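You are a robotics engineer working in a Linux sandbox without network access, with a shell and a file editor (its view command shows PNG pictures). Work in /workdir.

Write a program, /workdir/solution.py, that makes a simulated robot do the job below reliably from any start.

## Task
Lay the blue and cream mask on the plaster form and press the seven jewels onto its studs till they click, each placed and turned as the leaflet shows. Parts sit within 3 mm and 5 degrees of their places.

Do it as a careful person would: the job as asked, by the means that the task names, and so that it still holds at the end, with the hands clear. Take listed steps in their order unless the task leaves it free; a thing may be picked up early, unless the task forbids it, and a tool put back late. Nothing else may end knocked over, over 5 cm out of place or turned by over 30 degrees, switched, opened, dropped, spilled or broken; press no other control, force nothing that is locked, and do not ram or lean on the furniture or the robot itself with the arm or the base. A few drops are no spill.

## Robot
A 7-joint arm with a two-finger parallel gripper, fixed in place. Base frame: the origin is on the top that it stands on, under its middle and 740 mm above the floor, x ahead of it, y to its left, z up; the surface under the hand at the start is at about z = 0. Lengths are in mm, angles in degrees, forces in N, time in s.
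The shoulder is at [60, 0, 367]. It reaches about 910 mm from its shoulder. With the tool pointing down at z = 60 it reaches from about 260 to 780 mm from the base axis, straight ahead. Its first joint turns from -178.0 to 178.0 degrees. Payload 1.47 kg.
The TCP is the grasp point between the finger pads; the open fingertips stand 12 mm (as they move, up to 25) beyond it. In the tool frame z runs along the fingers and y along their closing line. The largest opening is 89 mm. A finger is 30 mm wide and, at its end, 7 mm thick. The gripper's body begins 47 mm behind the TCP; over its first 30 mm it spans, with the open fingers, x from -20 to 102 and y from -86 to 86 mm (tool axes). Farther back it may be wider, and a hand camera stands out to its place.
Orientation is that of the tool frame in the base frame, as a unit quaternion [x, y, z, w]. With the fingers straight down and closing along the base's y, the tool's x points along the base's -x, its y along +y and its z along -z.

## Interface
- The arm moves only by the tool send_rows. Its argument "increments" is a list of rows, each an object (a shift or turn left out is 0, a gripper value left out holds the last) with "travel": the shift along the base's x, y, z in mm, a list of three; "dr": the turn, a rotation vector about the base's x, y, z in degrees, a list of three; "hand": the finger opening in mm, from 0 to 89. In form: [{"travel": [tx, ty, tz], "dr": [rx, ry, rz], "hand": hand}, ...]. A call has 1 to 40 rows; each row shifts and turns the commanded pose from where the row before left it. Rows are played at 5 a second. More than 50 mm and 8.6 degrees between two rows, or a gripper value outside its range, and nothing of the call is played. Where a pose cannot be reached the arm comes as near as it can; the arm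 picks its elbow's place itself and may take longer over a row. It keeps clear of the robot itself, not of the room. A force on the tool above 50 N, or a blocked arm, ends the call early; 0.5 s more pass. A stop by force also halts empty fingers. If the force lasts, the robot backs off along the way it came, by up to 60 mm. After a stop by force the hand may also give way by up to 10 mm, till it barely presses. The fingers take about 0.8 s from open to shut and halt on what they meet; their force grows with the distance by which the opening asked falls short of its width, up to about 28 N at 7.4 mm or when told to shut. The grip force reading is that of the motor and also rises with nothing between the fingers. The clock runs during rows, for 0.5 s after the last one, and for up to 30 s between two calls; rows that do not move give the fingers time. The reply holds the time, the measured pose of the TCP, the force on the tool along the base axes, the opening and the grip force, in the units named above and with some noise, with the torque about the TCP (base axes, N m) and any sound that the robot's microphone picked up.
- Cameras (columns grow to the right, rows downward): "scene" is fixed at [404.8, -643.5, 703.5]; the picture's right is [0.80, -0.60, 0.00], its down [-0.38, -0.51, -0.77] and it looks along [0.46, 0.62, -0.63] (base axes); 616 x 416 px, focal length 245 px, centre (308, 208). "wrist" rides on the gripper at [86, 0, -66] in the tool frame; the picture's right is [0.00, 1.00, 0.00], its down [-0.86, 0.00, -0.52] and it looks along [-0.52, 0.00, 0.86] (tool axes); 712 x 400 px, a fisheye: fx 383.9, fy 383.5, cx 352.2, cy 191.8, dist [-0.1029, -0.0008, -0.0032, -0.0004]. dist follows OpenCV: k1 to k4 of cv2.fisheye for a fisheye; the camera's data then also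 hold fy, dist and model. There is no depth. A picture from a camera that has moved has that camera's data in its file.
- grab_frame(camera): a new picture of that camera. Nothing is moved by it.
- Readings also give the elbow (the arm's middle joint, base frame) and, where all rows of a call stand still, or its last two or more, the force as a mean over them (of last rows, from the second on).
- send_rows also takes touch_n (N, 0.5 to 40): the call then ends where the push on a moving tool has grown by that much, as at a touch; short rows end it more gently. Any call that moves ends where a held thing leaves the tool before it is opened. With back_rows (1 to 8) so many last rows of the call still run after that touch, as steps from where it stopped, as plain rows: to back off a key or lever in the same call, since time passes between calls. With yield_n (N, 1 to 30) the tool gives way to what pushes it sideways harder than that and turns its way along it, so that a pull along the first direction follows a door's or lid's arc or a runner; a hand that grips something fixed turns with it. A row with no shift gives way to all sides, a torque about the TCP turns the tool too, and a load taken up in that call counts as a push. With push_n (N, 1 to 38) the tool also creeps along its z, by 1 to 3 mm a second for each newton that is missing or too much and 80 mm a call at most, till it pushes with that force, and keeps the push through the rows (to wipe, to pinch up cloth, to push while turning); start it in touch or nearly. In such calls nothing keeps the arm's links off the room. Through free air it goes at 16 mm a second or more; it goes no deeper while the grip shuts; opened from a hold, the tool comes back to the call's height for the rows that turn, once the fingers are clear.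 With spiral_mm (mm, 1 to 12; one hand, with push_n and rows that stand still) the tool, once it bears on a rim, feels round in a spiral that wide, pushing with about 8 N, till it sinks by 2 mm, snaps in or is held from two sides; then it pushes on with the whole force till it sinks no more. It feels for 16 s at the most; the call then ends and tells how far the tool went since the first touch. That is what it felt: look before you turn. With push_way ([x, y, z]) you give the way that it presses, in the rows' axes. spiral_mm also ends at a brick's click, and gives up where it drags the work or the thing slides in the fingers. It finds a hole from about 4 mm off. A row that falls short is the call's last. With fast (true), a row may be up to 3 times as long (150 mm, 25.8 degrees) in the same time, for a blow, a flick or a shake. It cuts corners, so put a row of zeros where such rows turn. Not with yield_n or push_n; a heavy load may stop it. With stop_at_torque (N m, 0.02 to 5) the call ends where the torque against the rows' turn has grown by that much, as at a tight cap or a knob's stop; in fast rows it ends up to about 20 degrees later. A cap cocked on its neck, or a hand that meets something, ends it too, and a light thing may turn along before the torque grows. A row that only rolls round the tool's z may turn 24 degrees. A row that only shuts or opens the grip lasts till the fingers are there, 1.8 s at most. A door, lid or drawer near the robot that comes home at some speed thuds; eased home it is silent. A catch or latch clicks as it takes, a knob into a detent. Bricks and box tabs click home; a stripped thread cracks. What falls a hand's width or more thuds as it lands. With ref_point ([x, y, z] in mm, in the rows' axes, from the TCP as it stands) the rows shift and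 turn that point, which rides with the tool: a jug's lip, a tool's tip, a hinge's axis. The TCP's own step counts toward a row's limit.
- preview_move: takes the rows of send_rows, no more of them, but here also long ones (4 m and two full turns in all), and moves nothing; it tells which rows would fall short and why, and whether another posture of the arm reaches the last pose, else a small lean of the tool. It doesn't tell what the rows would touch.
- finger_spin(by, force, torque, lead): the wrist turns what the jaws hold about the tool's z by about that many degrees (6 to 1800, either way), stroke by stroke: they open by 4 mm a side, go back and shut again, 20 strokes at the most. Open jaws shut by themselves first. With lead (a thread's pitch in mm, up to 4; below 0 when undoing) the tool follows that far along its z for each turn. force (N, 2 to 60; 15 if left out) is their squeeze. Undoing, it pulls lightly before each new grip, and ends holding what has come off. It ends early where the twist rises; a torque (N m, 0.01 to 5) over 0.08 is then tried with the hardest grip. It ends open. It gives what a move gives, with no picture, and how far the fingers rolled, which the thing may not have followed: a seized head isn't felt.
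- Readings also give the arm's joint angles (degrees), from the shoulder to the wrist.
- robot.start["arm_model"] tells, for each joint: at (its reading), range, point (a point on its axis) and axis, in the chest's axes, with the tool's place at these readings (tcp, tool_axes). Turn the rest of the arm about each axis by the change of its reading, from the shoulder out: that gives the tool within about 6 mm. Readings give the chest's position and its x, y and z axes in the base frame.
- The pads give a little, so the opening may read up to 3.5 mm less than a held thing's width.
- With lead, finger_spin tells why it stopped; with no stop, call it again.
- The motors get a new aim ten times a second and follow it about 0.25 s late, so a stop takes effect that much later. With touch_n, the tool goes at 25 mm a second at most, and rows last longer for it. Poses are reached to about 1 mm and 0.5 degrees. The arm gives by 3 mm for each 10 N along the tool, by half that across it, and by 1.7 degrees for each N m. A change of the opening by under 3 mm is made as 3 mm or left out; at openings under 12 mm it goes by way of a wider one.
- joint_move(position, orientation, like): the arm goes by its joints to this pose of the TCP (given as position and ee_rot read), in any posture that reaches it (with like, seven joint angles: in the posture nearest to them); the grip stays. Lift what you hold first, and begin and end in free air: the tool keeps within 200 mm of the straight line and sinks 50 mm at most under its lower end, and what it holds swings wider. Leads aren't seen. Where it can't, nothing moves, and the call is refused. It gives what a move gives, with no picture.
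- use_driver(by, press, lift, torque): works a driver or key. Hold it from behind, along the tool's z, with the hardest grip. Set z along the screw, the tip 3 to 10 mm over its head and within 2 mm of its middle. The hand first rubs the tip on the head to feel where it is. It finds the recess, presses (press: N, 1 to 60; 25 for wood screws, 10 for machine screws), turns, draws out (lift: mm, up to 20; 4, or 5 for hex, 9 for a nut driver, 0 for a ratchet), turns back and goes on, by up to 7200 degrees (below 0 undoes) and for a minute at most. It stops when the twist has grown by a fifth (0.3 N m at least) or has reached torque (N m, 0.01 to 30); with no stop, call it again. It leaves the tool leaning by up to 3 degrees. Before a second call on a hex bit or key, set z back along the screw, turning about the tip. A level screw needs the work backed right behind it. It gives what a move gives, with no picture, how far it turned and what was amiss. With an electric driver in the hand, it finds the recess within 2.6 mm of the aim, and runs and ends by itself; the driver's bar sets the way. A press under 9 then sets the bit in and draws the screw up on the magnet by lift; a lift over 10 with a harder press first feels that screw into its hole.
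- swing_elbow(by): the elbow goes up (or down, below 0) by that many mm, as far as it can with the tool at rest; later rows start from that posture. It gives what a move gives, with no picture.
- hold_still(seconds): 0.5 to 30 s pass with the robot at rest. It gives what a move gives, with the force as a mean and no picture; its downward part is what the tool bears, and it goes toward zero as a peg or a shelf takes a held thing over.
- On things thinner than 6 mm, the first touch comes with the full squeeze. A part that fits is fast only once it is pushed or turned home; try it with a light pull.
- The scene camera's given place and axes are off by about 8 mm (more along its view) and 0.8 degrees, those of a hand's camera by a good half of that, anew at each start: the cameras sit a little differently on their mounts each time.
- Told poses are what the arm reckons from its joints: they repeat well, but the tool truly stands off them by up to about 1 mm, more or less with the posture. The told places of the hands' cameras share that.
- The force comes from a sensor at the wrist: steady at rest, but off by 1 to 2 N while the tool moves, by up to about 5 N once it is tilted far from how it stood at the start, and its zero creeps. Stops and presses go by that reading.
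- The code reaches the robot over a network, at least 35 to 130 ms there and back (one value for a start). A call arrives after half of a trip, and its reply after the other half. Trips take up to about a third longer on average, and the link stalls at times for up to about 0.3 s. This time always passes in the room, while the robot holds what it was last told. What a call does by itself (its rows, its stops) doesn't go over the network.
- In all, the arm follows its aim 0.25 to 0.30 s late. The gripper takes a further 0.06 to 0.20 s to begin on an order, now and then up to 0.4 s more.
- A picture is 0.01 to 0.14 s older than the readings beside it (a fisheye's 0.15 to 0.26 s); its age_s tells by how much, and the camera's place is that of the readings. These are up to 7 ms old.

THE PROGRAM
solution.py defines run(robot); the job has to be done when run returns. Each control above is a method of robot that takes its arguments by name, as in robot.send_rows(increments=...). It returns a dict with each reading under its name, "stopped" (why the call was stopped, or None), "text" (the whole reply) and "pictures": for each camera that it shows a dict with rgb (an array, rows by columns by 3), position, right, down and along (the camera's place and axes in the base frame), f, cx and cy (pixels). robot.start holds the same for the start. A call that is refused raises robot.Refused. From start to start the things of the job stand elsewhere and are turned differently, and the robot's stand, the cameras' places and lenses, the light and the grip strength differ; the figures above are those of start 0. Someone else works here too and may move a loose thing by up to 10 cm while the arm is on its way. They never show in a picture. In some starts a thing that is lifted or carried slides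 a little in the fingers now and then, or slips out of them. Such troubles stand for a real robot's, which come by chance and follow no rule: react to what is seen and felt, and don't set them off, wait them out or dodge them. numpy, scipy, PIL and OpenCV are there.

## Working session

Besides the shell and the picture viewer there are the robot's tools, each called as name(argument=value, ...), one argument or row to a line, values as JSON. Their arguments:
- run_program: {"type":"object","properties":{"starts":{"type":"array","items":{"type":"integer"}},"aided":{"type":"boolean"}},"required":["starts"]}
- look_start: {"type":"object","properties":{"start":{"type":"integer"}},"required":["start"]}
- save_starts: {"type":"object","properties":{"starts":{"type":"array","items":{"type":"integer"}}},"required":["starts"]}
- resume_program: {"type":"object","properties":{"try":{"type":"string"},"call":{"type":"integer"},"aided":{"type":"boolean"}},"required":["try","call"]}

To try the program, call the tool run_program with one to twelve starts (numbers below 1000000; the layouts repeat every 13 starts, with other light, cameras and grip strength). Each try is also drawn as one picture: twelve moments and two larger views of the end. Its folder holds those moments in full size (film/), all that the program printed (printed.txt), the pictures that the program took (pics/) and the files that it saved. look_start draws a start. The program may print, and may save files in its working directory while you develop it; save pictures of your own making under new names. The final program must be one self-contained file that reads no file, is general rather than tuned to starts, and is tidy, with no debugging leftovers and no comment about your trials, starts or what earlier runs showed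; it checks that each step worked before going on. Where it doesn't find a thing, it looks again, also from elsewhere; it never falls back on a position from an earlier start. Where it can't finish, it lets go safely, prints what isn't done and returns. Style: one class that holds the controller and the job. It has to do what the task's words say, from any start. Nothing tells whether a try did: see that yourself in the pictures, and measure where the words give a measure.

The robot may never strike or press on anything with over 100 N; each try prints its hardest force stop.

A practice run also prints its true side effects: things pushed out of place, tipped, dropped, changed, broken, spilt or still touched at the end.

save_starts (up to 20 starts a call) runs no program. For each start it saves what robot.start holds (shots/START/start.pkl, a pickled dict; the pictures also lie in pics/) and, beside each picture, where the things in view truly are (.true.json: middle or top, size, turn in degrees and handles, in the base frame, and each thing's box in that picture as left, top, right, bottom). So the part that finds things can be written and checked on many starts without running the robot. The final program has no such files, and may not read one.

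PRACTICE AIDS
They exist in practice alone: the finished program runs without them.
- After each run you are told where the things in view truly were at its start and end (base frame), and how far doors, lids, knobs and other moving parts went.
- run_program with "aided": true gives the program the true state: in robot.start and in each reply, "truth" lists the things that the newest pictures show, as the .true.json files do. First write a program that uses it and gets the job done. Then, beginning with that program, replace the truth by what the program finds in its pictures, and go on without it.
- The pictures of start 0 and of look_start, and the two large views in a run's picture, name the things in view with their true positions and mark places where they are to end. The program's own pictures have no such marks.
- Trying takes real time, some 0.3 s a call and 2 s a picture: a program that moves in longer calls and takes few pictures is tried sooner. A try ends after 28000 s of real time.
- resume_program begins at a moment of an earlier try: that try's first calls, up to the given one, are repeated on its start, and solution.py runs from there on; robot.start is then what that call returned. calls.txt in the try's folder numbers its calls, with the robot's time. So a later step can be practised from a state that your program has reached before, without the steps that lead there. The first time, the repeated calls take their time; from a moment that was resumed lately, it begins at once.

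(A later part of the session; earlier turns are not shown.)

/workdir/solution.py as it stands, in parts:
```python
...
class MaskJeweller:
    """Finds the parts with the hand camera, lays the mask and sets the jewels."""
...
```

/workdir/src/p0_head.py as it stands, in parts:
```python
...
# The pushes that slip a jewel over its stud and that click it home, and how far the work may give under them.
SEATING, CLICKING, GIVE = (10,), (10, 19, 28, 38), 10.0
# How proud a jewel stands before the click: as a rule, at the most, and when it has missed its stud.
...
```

run_program(
  starts=[133,146],
  aided=true,
)

```text
start 133: the program ran to its end; ended at 969 s after 582 calls; force stops 0; side effects: none; picture: runs/053_start133/film.png
truly, at the start (base frame, mm): plaster face form middle [596.0, -157.0, 37.0], turned -85.0 degrees; blue and cream mask middle [820.0, -333.0, 32.0], turned -23.0 degrees; red teardrop jewel middle [287.0, -305.0, 16.0], turned 122.0 degrees; green pointed jewel middle [497.0, -242.0, 16.0], turned 6.0 degrees; green pointed jewel middle [359.0, -243.0, 16.0], turned 61.0 degrees; purple round jewel middle [467.0, -172.0, 16.0], turned -20.0 degrees; purple round jewel middle [370.0, -381.0, 16.0], turned -9.0 degrees; orange square jewel middle [208.0, -303.0, 16.0], turned -112.0 degrees; orange square jewel middle [260.0, -381.0, 16.0], turned -56.0 degrees; jewel leaflet middle [538.0, -566.0, 133.0], turned -178.0 degrees
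truly, at the end (base frame, mm): plaster face form middle [597.0, -158.0, 37.0], turned -85.0 degrees; blue and cream mask middle [599.0, -157.0, 46.0], turned -85.0 degrees; red teardrop jewel middle [625.0, -155.0, 67.0], turned -85.0 degrees; green pointed jewel middle [620.0, -195.0, 64.0], turned -85.0 degrees; green pointed jewel middle [613.0, -117.0, 64.0], turned 95.0 degrees; purple round jewel middle [620.0, -233.0, 51.0], turned -75.0 degrees; purple round jewel middle [607.0, -79.0, 51.0], turned -52.0 degrees; orange square jewel middle [572.0, -214.0, 61.0], turned -86.0 degrees; orange square jewel middle [562.0, -106.0, 61.0], turned 5.0 degrees; jewel project board middle [576.0, -284.0, 5.0], turned -177.0 degrees; jewel leaflet middle [538.0, -566.0, 133.0], turned -178.0 degrees
Done: the mask is on the form with all seven jewels.

start 146: the program ran to its end; ended at 966 s after 608 calls; force stops 0; side effects: none; picture: runs/053_start146/film.png
truly, at the start (base frame, mm): plaster face form middle [596.0, -157.0, 37.0], turned -85.0 degrees; blue and cream mask middle [820.0, -333.0, 32.0], turned -23.0 degrees; red teardrop jewel middle [287.0, -305.0, 16.0], turned 122.0 degrees; green pointed jewel middle [497.0, -242.0, 16.0], turned 6.0 degrees; green pointed jewel middle [359.0, -243.0, 16.0], turned 61.0 degrees; purple round jewel middle [467.0, -172.0, 16.0], turned -20.0 degrees; purple round jewel middle [370.0, -381.0, 16.0], turned -9.0 degrees; orange square jewel middle [208.0, -303.0, 16.0], turned -112.0 degrees; orange square jewel middle [260.0, -381.0, 16.0], turned -56.0 degrees; jewel project board middle [576.0, -284.0, 5.0], turned -177.0 degrees; jewel leaflet middle [538.0, -566.0, 133.0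], turned -178.0 degrees
truly, at the end (base frame, mm): plaster face form middle [596.0, -158.0, 37.0], turned -85.0 degrees; blue and cream mask middle [599.0, -158.0, 46.0], turned -85.0 degrees; red teardrop jewel middle [625.0, -155.0, 67.0], turned -85.0 degrees; green pointed jewel middle [613.0, -117.0, 64.0], turned -85.0 degrees; green pointed jewel middle [620.0, -195.0, 64.0], turned 95.0 degrees; purple round jewel middle [620.0, -233.0, 51.0], turned -72.0 degrees; purple round jewel middle [606.0, -80.0, 51.0], turned -54.0 degrees; orange square jewel middle [562.0, -107.0, 61.0], turned -85.0 degrees; orange square jewel middle [572.0, -214.0, 61.0], turned 5.0 degrees; jewel project board middle [576.0, -284.0, 5.0], turned -177.0 degrees; jewel leaflet middle [538.0, -566.0, 133.0], turned -178.0 degrees
Done: the mask is on the form with all seven jewels.
```

```bash
cd /workdir; dev/tr.sh 053; grep -h press runs/053*/trace.txt | cut -c1-150; grep -n "" runs/052_start140/trace.txt | sed -n '/\[461/,+6p' | cut -c1-170;  grep -n "" runs/052_start140/trace.txt | grep -B6 '\[461' | cut -c1-170
```

```text
== runs/053_start133
carry | s-1.1 m0.4/0 C28 | s-1.2 m3.0/4 m0.3/1 C28 | s2.1 m0.5/1 C28 | s-1.0 m0.0/0 C19 | s6.3 m0.0/0 C28 | s-0.7 m-0.6/0 C10 | s3.6 m0.4/0 C19
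  END {0 t0 z60} {0 t0 z58} {0 t0 z58} {0 t0 z45} {0 t0 z45} {-1 t0 z54} {0 t0 z54} least share 0.56
== runs/053_start146
carry | s-1.1 m0.2/1 C28 | s-0.7 m0.1/0 C28 | s2.1 m-4.8/-4 m2.2/2 m-0.2/0 C28 
  [358|64] take_jewel FAILED (-0.93, [11.0, 0.0])
 | s-0.5 m0.0/0 C28 | s6.5 m0.0/0 C19 | s-0.1 m0.5/0 C19 | s4.9 m0.6/1 C19
  END {0 t0 z60} {0 t0 z58} {0 t0 z58} {0 t0 z45} {0 t0 z45} {0 t0 z54} {0 t0 z54} least share 0.57
[156] press seat False t:-6.7 t:-1.0 10:-0.8 3:-1.1 -> [-0.8 -0.1 -1.1] [-0.2  0.4 -0.2]
[180] press top True t:-6.9 t:-0.9 10:-0.8 19:-0.6 28:0.3! 19:0.3 10:0.2 3:0.2 -> [-1.1 -0.6  0.2] [-0.3 -0.  -0.2]
[217] press seat False t:-6.9 t:-1.3 10:-1.1 3:-1.2 -> [-0.8  0.3 -1.2] [ 0.1  0.2 -0.2]
[264] press top True t:-7.2 t:-0.9 10:-0.6 19:-0.4 28:0.8! 19:0.7 10:0.6 3:0.5 -> [-1.2  0.2  0.5] [-0.2  0.3  0.4]
[302] press seat False t:-7.3 t:-1.0 10:2.4 3:2.1 -> [-0.5  0.2 -0.7] [-0.2 -0.3 -0.2]
[327] press top True t:-7.5 t:2.5 10:2.7 19:2.9 28:4.0! 19:3.8 10:3.7 3:3.6 -> [-0.4  1.4  0.3] [-0.4 -0.  -0. ]
[364] press seat False t:-6.9 t:-1.2 10:-0.8 3:-1.0 -> [-0.6  0.3 -1. ] [ 0.  -0.3  0.2]
[387] press top True t:-6.7 t:-1.0 10:-0.6 19:0.6! 10:0.5 3:0.4 -> [-0.5 -0.6  0.4] [-0.5 -0.3  0.2]
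[425] press seat False t:-7.3 t:1.6 10:6.4 3:6.3 -> [-1.2  1.   0.9] [ 0.2 -0.1 -0. ]
[450] press top True t:-6.8 t:6.6 10:6.9 19:7.6 28:8.5! 19:8.4 10:8.2 3:8.1 -> [-1.2  1.9  1.6] [-0.2 -0.   0. ]
[487] press seat False t:-7.3 t:-0.7 10:-0.3 3:-0.7 -> [-0.6  0.  -0.7] [-0.3 -0.  -0.2]
[507] press top True t:-6.5 t:-0.3 10:1.2! 3:1.1 -> [-0.1  0.3  1.1] [-0.1  0.3  0.3]
[545] press seat False t:-7.7 t:-0.1 10:3.9 3:3.6 -> [-0.3 -0.7 -0.5] [ 0.1 -0.1 -0. ]
[568] press top True t:-7.8 t:4.2 10:4.7 19:5.9! 10:5.7 3:5.4 -> [-2.7  0.2  1.6] [-0.1 -0.2  0. ]
[155] press seat False t:-6.9 t:-1.2 10:-1.0 3:-1.1 -> [-0.1  0.  -1.1] [-0.1  0.2 -0.2]
[179] press top True t:-6.9 t:-0.7 10:-0.5 19:-0.3 28:0.7! 19:0.6 10:0.5 3:0.2 -> [-0.8 -1.5  0.2] [-0.2  0.1 -0.2]
[213] press seat False t:-7.1 t:-0.7 10:-0.5 3:-0.7 -> [-0.3  0.6 -0.7] [ 0.  -0.1 -0.4]
[238] press top True t:-6.9 t:-0.6 10:-0.3 19:-0.1 28:0.9! 19:0.8 10:0.8 3:0.6 -> [-1.2  0.9  0.6] [-0.3 -0.1 -0.2]
[276] press seat False t:-7.3 t:-1.1 10:2.6 3:2.1 -> [-0.8  0.3 -0.7] [-0.1 -0.3 -0.2]
[341] press top True t:-8.1 t:2.8 10:3.0 19:3.3 28:4.4! 19:4.4 10:4.2 3:4.1 -> [-1.   2.1  0.7] [ 0.  -0.1  0.1]
[390] press seat False t:-7.3 t:-0.5 10:-0.3 3:-0.5 -> [-1.   0.1 -0.5] [ 0.2 -0.3 -0.2]
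[414] press top True t:-7.3 t:-0.5 10:-0.3 19:-0.1 28:1.1! 19:1.0 10:0.9 3:0.7 -> [0.2 0.1 0.7] [-0.1 -0.2  0.1]
[452] press seat False t:-7.7 t:-0.3 10:7.7 3:6.5 -> [-0.7  0.6 -0.3] [-0.5 -0.2  0.2]
[475] press top True t:-6.2 t:6.9 10:7.1 19:8.5! 10:8.4 3:7.9 -> [-0.1  2.   1.2] [-0.4 -0.1 -0.1]
[512] press seat False t:-7.4 t:-0.4 10:-0.2 3:-0.1 -> [-0.8  0.1 -0.1] [-0.1  0.3 -0. ]
[534] press top True t:-7.6 t:-0.2 10:-0.0 19:1.4! 10:1.3 3:1.5 -> [-1.5 -0.2  1.5] [-0.2  0.1 -0.1]
[572] press seat False t:-7.9 t:0.6 10:5.6 3:4.9 -> [-1.3 -1.   0.8] [ 0.  -0.2  0.1]
[595] press top True t:-8.0 t:5.5 10:5.9 19:7.1! 10:7.0 3:6.7 -> [-2.  -1.9  1.9] [-0.1 -0.2 -0.4]
89:[461|80] play stopped: stopped in row 7: the force on the tool changed by as much as was asked; the commanded pose now lies on the row's line, as far along as the tool
90:   let go at tilt, fall, off (20, 0.8, -121.0) [461.3 288.3  13.1] yaw -54.6 tilt 20.4 hand 11
91:[473|83] identify purple [461.1 286.9   9.8] yaw 4.5 tilt 3.4 share 0.70 views 3{purple [460 287  16] y-133 t0}
92:[475|83] straighten 
93:[485|84] take True want 19.0 got 18.4
94:[491|86] measure_mask moved [ 1.  -0.4  0.1] [-0.   0.1 -0.2] 0.80
95:[491|86] slide 0.0 [ 3.7 -1.1 20.1] y-169 t0 > [ 3.   0.2 19.8] y-169 t0
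83:[432] press top True t:-7.4 t:-0.7 10:-0.3 19:0.7! 10:0.6 3:0.7 -> [-0.5  0.9  0.7] [-0.3 -0.4 -0.3]
84:[444|78] find_mask [260.7 261.1  24.3] yaw -0.1 tilt 0.0{blue a [260 261  46] y0 t0} 0.91
85:[444|78] follow_form rel seat [-0.1  0.4 -0.7] [ 0.1 -0.   0. ]
86:[444|78] inspect {0 t0 z60} {-1 t0 z58} {-1 t0 z58} {0 t0 z45} least share 0.55
87:[444|78] plan_righting purple tilt 34 hand 2 pitch 32
88:[456|79] take True want 19.0 got 18.7
89:[461|80] play stopped: stopped in row 7: the force on the tool changed by as much as was asked; the commanded pose now lies on the row's line, as far along as the tool
90:   let go at tilt, fall, off (20, 0.8, -121.0) [461.3 288.3  13.1] yaw -54.6 tilt 20.4 hand 11
91:[473|83] identify purple [461.1 286.9   9.8] yaw 4.5 tilt 3.4 share 0.70 views 3{purple [460 287  16] y-133 t0}
```

```bash
cd /workdir; sed -i 's/(10, 19, 28, 38), 10.0/(10, 19, 28, 38), 12.0/' src/p0_head.py; sed -n '322,500p' src/p0_head.py
```

```text
    onward = np.roll(net, -1, 1)
    middles = ((net + onward)[1:] + (net + onward)[:-1]).reshape(-1, 3) / 4
    areas = np.cross(onward[1:] - net[:-1], net[1:] - onward[:-1]).reshape(-1, 3) / 2
    return middles, areas, (middles[:, 2] > CUP_RINGS[-1][1]).astype(int)


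def stands(jewel):
    """Whether a measured jewel stands upright on the board or the table."""
    return jewel.level is not None and tilt_of(jewel.pose) < UPRIGHT


def letting_go_cost(tilt, fall, at_edge):
    """How bad it is to let a jewel go at that tilt and that high, on the flat or at the board's edge."""
    flat = np.interp(tilt, (0, 35, 55, 95, 105), (0, 1, 9, 9, 20))
    return np.where(at_edge, 3 + np.abs(tilt - TIPS_OFF) / 4, flat) + np.maximum(fall, 0) / 3


def tint_slopes(rgb):
    """How the tint changes from pixel to pixel, whatever the light."""
    log = np.log(cv2.GaussianBlur(rgb, (0, 0), 0.8) + 6)
    return np.dstack(np.gradient(log[..., [0, 2]] - log[..., 1:2], axis=(0, 1)))


def sample(image, pixels):
    """An image's values between its pixels; 0 outside it."""
    pixels = np.asarray(pixels, np.float32)
    flat = pixels.reshape(-1, 2)
    flat = np.resize(flat, (len(flat) // 1000 + 1, 1000, 2))
    values = cv2.remap(image, flat, None, cv2.INTER_LINEAR).reshape(-1, *image.shape[2:])
    return values[:pixels.size // 2].reshape(pixels.shape[:-1] + image.shape[2:])


def floor_grid(pose, half, cell):
    """Rows and columns of points on the table, along a pose's axes."""
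    x, y = np.meshgrid(*(np.arange(-reach, reach + 1, cell) for reach in half))
    return place(levelled(pose, 0), np.stack([x, y, 0 * x], -1))


def best_spot(layers, floor, stencil, radius, yaws):
    """The level pose where a stencil fits the layers best, and its score in square mm."""
    across, down = floor[0, 1] - floor[0, 0], floor[1, 0] - floor[0, 0]
    cell = np.linalg.norm(across)
    steps = np.arange(-int(radius / cell), int(radius / cell) + 1)
    offsets = steps[None, :, None] * across + steps[:, None, None] * down
    best = (None, -np.inf)
    for yaw in yaws:
        x, y, _ = np.moveaxis(offsets @ turn(Z, yaw), -1, 0)
        score = sum(cv2.filter2D(layer, -1, np.float32(kernel), borderType=cv2.BORDER_CONSTANT)
                    for layer, kernel in zip(layers, stencil(x, y))) * cell ** 2
        if score.max() > best[1]:
            best = (frame(turn(Z, yaw), floor[np.unravel_index(score.argmax(), score.shape)]), score.max())
    return best


def least_cost(costs_of, scale, probe):
    """The six numbers near 0 for which a grainy cost is least, and that cost."""
    probes = probe * np.vstack([np.eye(6), -np.eye(6)])

    def smoothed(step):
        costs = costs_of((step + probes) * scale)
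        return costs.mean(), (costs[:6] - costs[6:]) / (2 * probe)

    found = minimize(smoothed, np.zeros(6), jac=True, method="L-BFGS-B",
                     options={"maxfun": 30, "maxls": 5, "ftol": 1e-5})
    return found.x * scale, found.fun


def colour_chart():
    """How much each tint from -2 to 2, in steps of 0.02, belongs to each colour."""
    steps = np.linspace(-2, 2, 201)
    tints, away = np.stack(np.meshgrid(steps, steps), -1), []
    for start, end in np.array(list(TINTS.values())):
        along = np.clip((tints - start) @ (end - start) / np.sum((end - start) ** 2), 0, 1)
        away.append(np.linalg.norm(tints - start - along[..., None] * (end - start), axis=-1))
    share = np.exp(-np.array(away) / (0.015 + 0.04 * np.minimum(np.linalg.norm(tints, axis=-1), 0.7)))
    return dict(zip(TINTS, np.float32(share / share.sum(0))))


def silhouette(corners, eye, spacing):
    """Points along the outline of a convex body as seen from eye, and their ways onward."""
    sight = corners - eye
    ahead = unit(sight.mean(0))
    right = unit(np.cross(ahead, [0.3, 0.9, 0.1]))
    flat = np.c_[sight @ right, sight @ np.cross(ahead, right)] / (sight @ ahead)[:, None]
    ring = corners[cv2.convexHull(np.float32(1000 * flat), returnPoints=False)[:, 0]]
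    sides = np.roll(ring, -1, 0) - ring
    ends = np.cumsum(np.linalg.norm(sides, axis=1))
    marks = np.arange(spacing / 2, ends[-1], spacing)
    side = np.searchsorted(ends, marks)
    return ring[side] + sides[side] - unit(sides[side]) * (ends[side] - marks)[:, None], sides[side]


def arched_block(half, top):
    corners = lattice(np.linspace(-1, 1, 39) * half[0], (-half[1], half[1]), (0, 1))
    corners[:, 2] *= top + arch(corners[:, 0])
    return corners


def form_edges(eye):
    return (*silhouette(arched_block(FORM_HALF, FORM_TOP), eye, 3.0), None)


def board_rim(spacing):
    return finer(BOARD_HALF * [[1, 1], [-1, 1], [-1, -1], [1, -1]], spacing) @ [X, Y] + BOARD_TOP * Z


def board_edges(eye):
    rim = board_rim(10.0)
    return rim, rim - np.roll(rim, -1, 0), None


def finger_edges(eye):
    runs = [np.linspace(a, b, int(np.linalg.norm(np.subtract(b, a)) / 2) + 2) for a, b in FINGER_OUTLINE]
    points, onward = np.vstack(runs), np.vstack([np.gradient(run, axis=0) for run in runs])
    return (np.vstack([points, points * [1, -1, 1]]), np.vstack([onward, onward * [-1, 1, -1]]),
            np.full((2 * len(points), 3), -0.6))


def mask_line(index, x):
    return np.interp(np.abs(x), *MASK_LINES[index][:2])


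def mask_corners():
    """Points round the mask's rim."""
    x = np.tile(np.linspace(-1, 1, 19) * MASK_HALF[0], 2)
    return np.c_[x, np.r_[mask_line(0, x[:19]) + 5, mask_line(2, x[19:]) - 2], MASK_TOP - 2 + arch(x)]


def mask_skin(spacing):
    """Patches of the mask's face: their middles, their areas as vectors, and which are cream, blue or gold."""
    x, y = lattice(np.arange(spacing / 2, MASK_END, spacing), np.arange(-45, 42, spacing)).T
    brow, band, chin, lid, bag = (mask_line(index, x) for index in range(len(MASK_LINES)))
    blue = (y > band) & (y < brow)
    cream = (y < band - 4) & (y > chin) & (x > 12) & ~((y < lid) & (y > bag) & (x < 63))
    patches = [np.c_[x, y, blue][blue | cream]]
    for index, (xs, _, side, _) in enumerate(MASK_LINES):
        x = np.arange(xs[0], xs[-1], spacing)
        patches.append(np.c_[x, mask_line(index, x) + 1.5 * side, 0 * x + 2])
    x, y, paint = np.vstack([np.vstack(patches) * [side, 1, 1] for side in (1, -1)]).T
    areas = spacing ** 2 * np.c_[x / (ARCH_RADIUS + arch(x)), 0 * x, x ** 0]
    return np.c_[x, y, MASK_TOP + arch(x)], areas, paint.astype(int)


def mask_edges(eye):
    """The mask's gold edges that face the eye, each run with the gold on its left."""
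    beside, runs = {"blue": (1.0, 0.0, -0.5), "cream": (0.2, 0.0, -1.0)}, []
    for xs, ys, side, colour in MASK_LINES:
        x, line = np.arange(xs[0], xs[-1] + 0.1, 2.0), CubicSpline(xs, ys)
        runs.append((np.c_[x, line(x), MASK_TOP + arch(x)], side * np.c_[x ** 0, line(x, 1), -x / ARCH_RADIUS], colour))
    y = np.arange(0, 27, 2.0)
    runs.append((np.c_[0 * y + MASK_END, y, 0 * y + MASK_TOP + arch(MASK_END)], np.outer(y ** 0, -Y), "blue"))
    runs += [(points * [-1, 1, 1], onward * [1, -1, -1], colour) for points, onward, colour in runs]
    runs = [(points[shown], onward[shown], colour) for points, onward, colour in runs
            for shown in [(unit(eye - points) * unit(points * [1, 0, 0] + ARCH_RADIUS * Z)).sum(1) > 0.3]]
    spokes = turn(Z, np.arange(0, 360, 15.0)) @ X
    for boss in BOSSES:
        far = spokes[spokes @ unit((boss - eye) * [1, 1, 0]) > 0.1]
        runs.append((boss + BOSS_RADIUS * far, np.cross(Z, far), "blue" if boss[1] > 0 else "cream"))
    return (np.vstack([run[0] for run in runs]), np.vstack([run[1] for run in runs]),
            np.vstack([np.tile(beside[run[2]], (len(run[0]), 1)) for run in runs]))
```

```bash
cd /workdir; cat src/p4*.py
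```

```text
    # ------------------------------------------------------------------ finding the big things

    def overlook(self, target):
        """A picture of a spot from higher than anything on the table, and from near the robot."""
        outward = (target - SHOULDER) * [1, 1, 0]
        span = np.linalg.norm(outward)
        bearing, reach = lattice(azimuth(outward) + np.array([0, -20, 20]),
                                 np.clip(span, (330, 400, 470), (450, 480, 510))).T
        rotations = hand_turn(bearing, -31.15 - np.degrees(np.arctan2(span - reach, OVERLOOK)))
        eyes = SHOULDER + reach[:, None] * (turn(Z, bearing) @ X) + OVERLOOK * Z
        self.travel(frame(rotations, eyes - rotations @ LENS))
        return self.snap()

    def place_board(self, views):
        """Fit the board, the least red of all large surfaces; false if none is in the pictures."""
        logs = [np.log(cv2.blur(view.rgb, (5, 5)) + 4) for view in views]
        lit = [(view.seen > 0) & (log[..., 1] > np.median(log[..., 1]) - 0.7) for view, log in zip(views, logs)]
        tints = [log[..., [0, 2]] - log[..., 1:2] for log in logs]
        pool = np.vstack([tint[where] for tint, where in zip(tints, lit)])
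        own = np.median(pool[pool[:, 0] < np.percentile(pool[:, 0], 5)], 0)
        images = [np.clip((0.1 - np.linalg.norm(tint - own, axis=-1)) / 0.03, -1, 1) * where
                  for tint, where in zip(tints, lit)]
        floor = floor_grid(frame(origin=SHOULDER), (1100, 1100), 8)
        layers = [self.from_above(views, images, floor + BOARD_TOP * Z)]

        def stencil(x, y):
            outside = np.maximum(np.abs(x) - BOARD_HALF[0], np.abs(y) - BOARD_HALF[1])
            return [np.clip(-outside / 4, -1, 1) * (outside < 50)]

        pose, score = best_spot(layers, floor, stencil, 490, np.arange(0, 180, 3))
        if score < 15000:
            return False
        pose, _ = best_spot(layers, floor, stencil, 490, azimuth(pose[:3, 0]) + np.arange(-2, 2.1, 0.5))
        self.board = pose @ frame(turn(Z, 180 * (pose[:3, 1] @ pose[:3, 3] < 0)))
        inside = place(self.board, lattice(np.arange(-380, 381, 10), np.arange(-110, 111, 10), (BOARD_TOP,)))
        colours = []
        for view, image in zip(views, images):
            pixels = self.project(view, inside)
            colours.append(sample(view.rgb, pixels)[sample(image, pixels) > 0.5])
        self.white = np.median(np.vstack(colours), 0)
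        return True

    def find_board(self):
        """Find the board and take pictures that cover it."""
        views, facing = [self.view_of(self.robot.start["pictures"]["wrist"])], azimuth(self.tool[:3, 3] - SHOULDER)
        for swing in (0, 60, -60, 120, -120, 180):
            if self.place_board(views):
                break
            views.append(self.overlook(SHOULDER + turn(Z, facing + swing) @ (500 * X)))
        for _ in range(3):
            if self.board is None:
                raise RuntimeError("the board was not found")
            before = self.board
            self.overview = self.cover_board()
            views += self.overview
            self.calibrate(views)
            self.place_board(views)
            if self.calibrated and gap_between(before, self.board)[0] < 120:
                break
        if not self.calibrated:
            raise RuntimeError("the fingers were not found in the hand camera's pictures")
        self.measure_board()

    def measure_board(self, close_views=()):
        views = [*close_views, *self.overview]
        pose, _ = self.fit(views, self.board, board_edges, (12, 6), 30 * LEVEL, "board")
        self.board = levelled(self.fit(views, pose, board_edges, (4, 2), 30 * LEVEL)[0], 0)

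    def cover_board(self):
        spots = place(self.board, np.outer((-290, 0, 290), X))
        if np.linalg.norm(spots[0] - self.tool[:3, 3]) > np.linalg.norm(spots[-1] - self.tool[:3, 3]):
            spots = spots[::-1]
        return [self.overlook(spot) for spot in spots]

    def place_leaflet(self, views):
        """Find the lower edge of the leaflet that stands behind the board."""
        floor = floor_grid(self.board @ frame(origin=(0, 205, 0)), (600, 72), 3)
        layer = (self.layer(views, "pale", floor) - self.layer(views, "wood", floor)) / 2

        def stencil(x, y):
            return [np.where((np.abs(x) < LEAFLET_HALF) & (y > 0), 1, -1) * (np.abs(y) < 24) * (np.abs(x) < 250)]

        pose, score = best_spot([layer], floor, stencil, 255, azimuth(self.board[:3, 0]) + np.arange(-12, 12.1, 1))
        self.leaflet = SimpleNamespace(pose=pose, half=LEAFLET_HALF + 5)
        if score < 9000:
            self.leaflet = SimpleNamespace(pose=self.board @ frame(origin=(0, 155, 0)), half=400)

    def work_floor(self, height, cell, centre, half):
        """A level grid round a pose, and which of its points are not on the leaflet."""
        floor = floor_grid(centre, half, cell) + height * Z
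        x, y, _ = np.moveaxis(place(inverse(self.leaflet.pose), floor), -1, 0)
        return floor, (y < -0.4 * height) | (np.abs(x) > self.leaflet.half + 10 + y)

    def spot_form(self, views):
        floor, free = self.work_floor(BOARD_TOP + 25, 4, self.board, np.add(SEARCHED, 30))

        def stencil(x, y):
            outside = np.maximum(np.abs(x) - FORM_HALF[0], np.abs(y) - FORM_HALF[1])
            return [np.where(outside < 0, 1, -1) * (outside < 20)]

        layer = np.where(free, self.layer(views, "pale", floor), -1)
        pose, score = best_spot([layer], floor, stencil, 140, np.arange(0, 180, 4))
        return shifted(pose, -25 * Z) if score > 14000 else None

    def brow_side(self, views, pose):
        """The form's pose turned so that its eyes, which sit below its middle, show their walls."""
        angles = np.radians(np.arange(0, 360, 10))
        ring = np.c_[19 * np.cos(angles), 8 * np.sin(angles) * np.abs(np.sin(angles)) ** 0.6]
        x, y = (FORM_EYE + ring @ turn(Z, EYE_SLANT)[:2, :2].T).T
        x, y = np.r_[x, -x], np.r_[y, y]
        rings = np.c_[x, y, FORM_TOP + arch(x) + 4]
        both, shade = [pose, pose @ frame(turn(Z, 180))], np.zeros(2)
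        for view in views:
            rough = ndimage.gaussian_gradient_magnitude(np.log(view.rgb.mean(-1) + 5), 1.8)
            shade += [sample(rough, self.project(view, place(way, rings))).mean() for way in both]
        return both[np.argmax(shade)]

    def measure_form(self, views, pose):
        """Fit the form to the pictures from a rough guess; false if it is not there."""
        pose, _ = self.fit(views[:1], pose, form_edges, (30, 15), LEVEL, "pale")
        pose, _ = self.fit(views, pose, form_edges, (30, 14, 6), LOOSE, "pale")
        pose, agreement = self.fit(views, pose, form_edges, (4, 2, 2))
        if agreement > 0.55:
            self.form = self.brow_side(views, pose)
        return agreement > 0.55

    def spot_mask(self, views):
        """Roughly where the mask lies."""
        floor, free = self.work_floor(BOARD_TOP + 27, 3, self.board, np.add(SEARCHED, 90))
        layers = [np.maximum(self.layer(views, name, floor), 0) * free for name in ("blue", "pale")]

        def stencil(x, y):
            brow, band, chin = (mask_line(index, x) for index in range(3))
            blue, cream = (y < brow) & (y > band), (y < band) & (y > chin)
            near = (np.abs(x) < 105) & (np.abs(y) < 55)
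            return [np.where(blue & (np.abs(x) < 92), 1, -0.5 * near), 0.2 * (cream - 1.0 * blue) * (np.abs(x) < 92)]

        pose, score = best_spot(layers, floor, stencil, 120, np.arange(0, 360, 5))
        return shifted(pose, -27 * Z) if score > 600 else None

    def mask_guesses(self, views, near):
        """Rough poses, the likeliest first, of a mask that lies anyhow near a point."""
        points = lattice(*[np.arange(-180, 181, 6)] * 2, np.arange(10, 130, 6)) + near * [1, 1, 0]
        votes = place(inverse(self.leaflet.pose), points)[:, 1] < 0.3 * points[:, 2] - 5
        for view in views:
            band = cv2.GaussianBlur(np.maximum(self.evidence(view, "blue")[..., 1], 0), (0, 0), 4)
            votes = votes * sample(band, self.project(view, points))
        votes *= votes > 0.2 * votes.max()
        if not votes.any():
            return
        coarse, fine = mask_skin(6.0), mask_skin(3.0)
        band = coarse[0][coarse[2] == 1].mean(0)
        yaw, lean, tilt = lattice(np.arange(0, 360, 15), np.arange(0, 360, 30), np.arange(5, 90, 18)).T
        rotations = turn(Z, lean) @ turn(X, tilt) @ turn(Z, yaw - lean)
        poses = frame(rotations, votes @ points / votes.sum() - rotations @ band)
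        fits, chance = [], np.random.default_rng(0)
        for tries in np.array_split(poses, 12):
            for spread in (16, 16, 12, 9, 6, 4, 3):
                pose = tries[np.argmax(self.likeness(views, "blue", tries, coarse)[0])]
                tries = nudged(pose, np.vstack([np.zeros(6), chance.normal(0, spread, (150, 6))]), band)
            step, cost = least_cost(lambda steps: -self.likeness(views, "blue", nudged(pose, steps, band), fine)[0],
                                    np.array([1, 1, 1, 1.5, 1.5, 1]), 1.5)
            fits.append((cost, nudged(pose, step, band)))
        yield from (pose for _, pose in sorted(fits, key=lambda fit: fit[0])[:3])

    def measure_mask(self, views, pose, firm=LOOSE, squeeze=1.0):
        """The mask's pose fitted to the pictures from a guess within a few mm, or None."""
        def edges(eye):
            points, onward, contrast = mask_edges(eye)
            sights = points[:, None] + unit(eye - points)[:, None] * np.arange(0, 40, 3)[:, None]
            bare = np.ones(len(points), bool)
            for boss, kind in self.set.items():
                bare &= jewel_distance(sights - BOSSES[boss], kind).min(1) > 1.5
            return (points + (squeeze - 1) * (points[:, 1:2] - CHEEK[1]) * Y)[bare], onward[bare], contrast[bare]

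        fits = []
        for reaches in ((5,), (20, 12, 8, 5)):
            start = self.fit(views, pose, edges, reaches, np.maximum(firm, 2 * LEVEL))[0]
            fits.append(self.fit(views, start, edges, (3, 2), firm))
        pose, agreement = max(fits, key=lambda fit: fit[1])
        return pose if agreement > 0.45 else None

    def survey(self):
        """Find the board and the leaflet, and roughly everything that lies there."""
        self.spread(WIDE_OPEN)
        self.find_board()
        self.place_leaflet(self.overview)
        self.form, self.mask = self.spot_form(self.overview), self.spot_mask(self.overview)
        self.loose = self.spot_jewels(self.overview, self.board, SEARCHED)
        self.find_form()

    def look_round(self, attempt):
        """New pictures of the whole board, from other places at each attempt."""
        if attempt == 0:
            self.overview = self.cover_board()
        else:
            side, along = lattice((-1, 1), np.linspace(-360, 360, 3 + attempt)).T
            spots = np.c_[side * along, side * (50 + 55 * attempt) - 25 * attempt, 0 * side]
            views = [self.look(spot, 330, 0) for spot in place(self.board, spots)]
            self.overview = [view for view in views if view is not None] or self.overview
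        return self.overview

    def find_form(self):
        for attempt in range(4):
            if self.form is not None:
                views = self.views_of(place(self.form, 30 * Z), 230, 60, 4)
                if len(views) > 1 and self.measure_form(views, self.form):
                    return
            self.form = self.spot_form(self.look_round(attempt))
        raise RuntimeError("the plaster form was not found")

    def find_mask(self):
        """Measure the mask from close by; look for it anew if it is not where it was."""
        self.spread(WIDE_OPEN)
        searches = 0
        for _ in range(8):
            guess = self.mask
            if guess is not None:
                views = self.views_of(place(guess, 25 * Z), 200, 60, 3)
                starts = chain([guess], self.mask_guesses(views, guess[:3, 3])) if views else ()
                self.mask = first(self.measure_mask(views, start) for start in starts)
                if self.mask is not None and gap_between(self.mask, guess)[0] < 40:
                    return views
            if self.mask is None and searches < 4:
                self.mask, searches = self.spot_mask(self.look_round(searches)), searches + 1
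        raise RuntimeError("the mask was not found")
```

```bash
cd /workdir; cat > dev/final.sh <<'E'
#!/bin/bash
cd /workdir
cat src/p*.py > solution.py
cat >> solution.py <<'F'


def run(robot):
    MaskJeweller(robot).run()
F
python3 -c "import ast;ast.parse(open('solution.py').read())"; wc solution.py
E
chmod +x dev/final.sh; dev/final.sh; grep -n -i -E "truth|open\(|pickle|print\(|debug|trial|start [0-9]" solution.py; rm -rf src_053; cp -r src src_053; df -h /workdir | tail -1; du -sh runs
```

```text
  1918  12350 103643 solution.py
1911:            print(f"Stopped: {trouble}.")
1914:        print(f"Not done: {'; '.join(faults)}." if faults else "Done: the mask is on the form with all seven jewels.")
/dev/vda        252G   12G   70G  15% /
9.9G	runs
```

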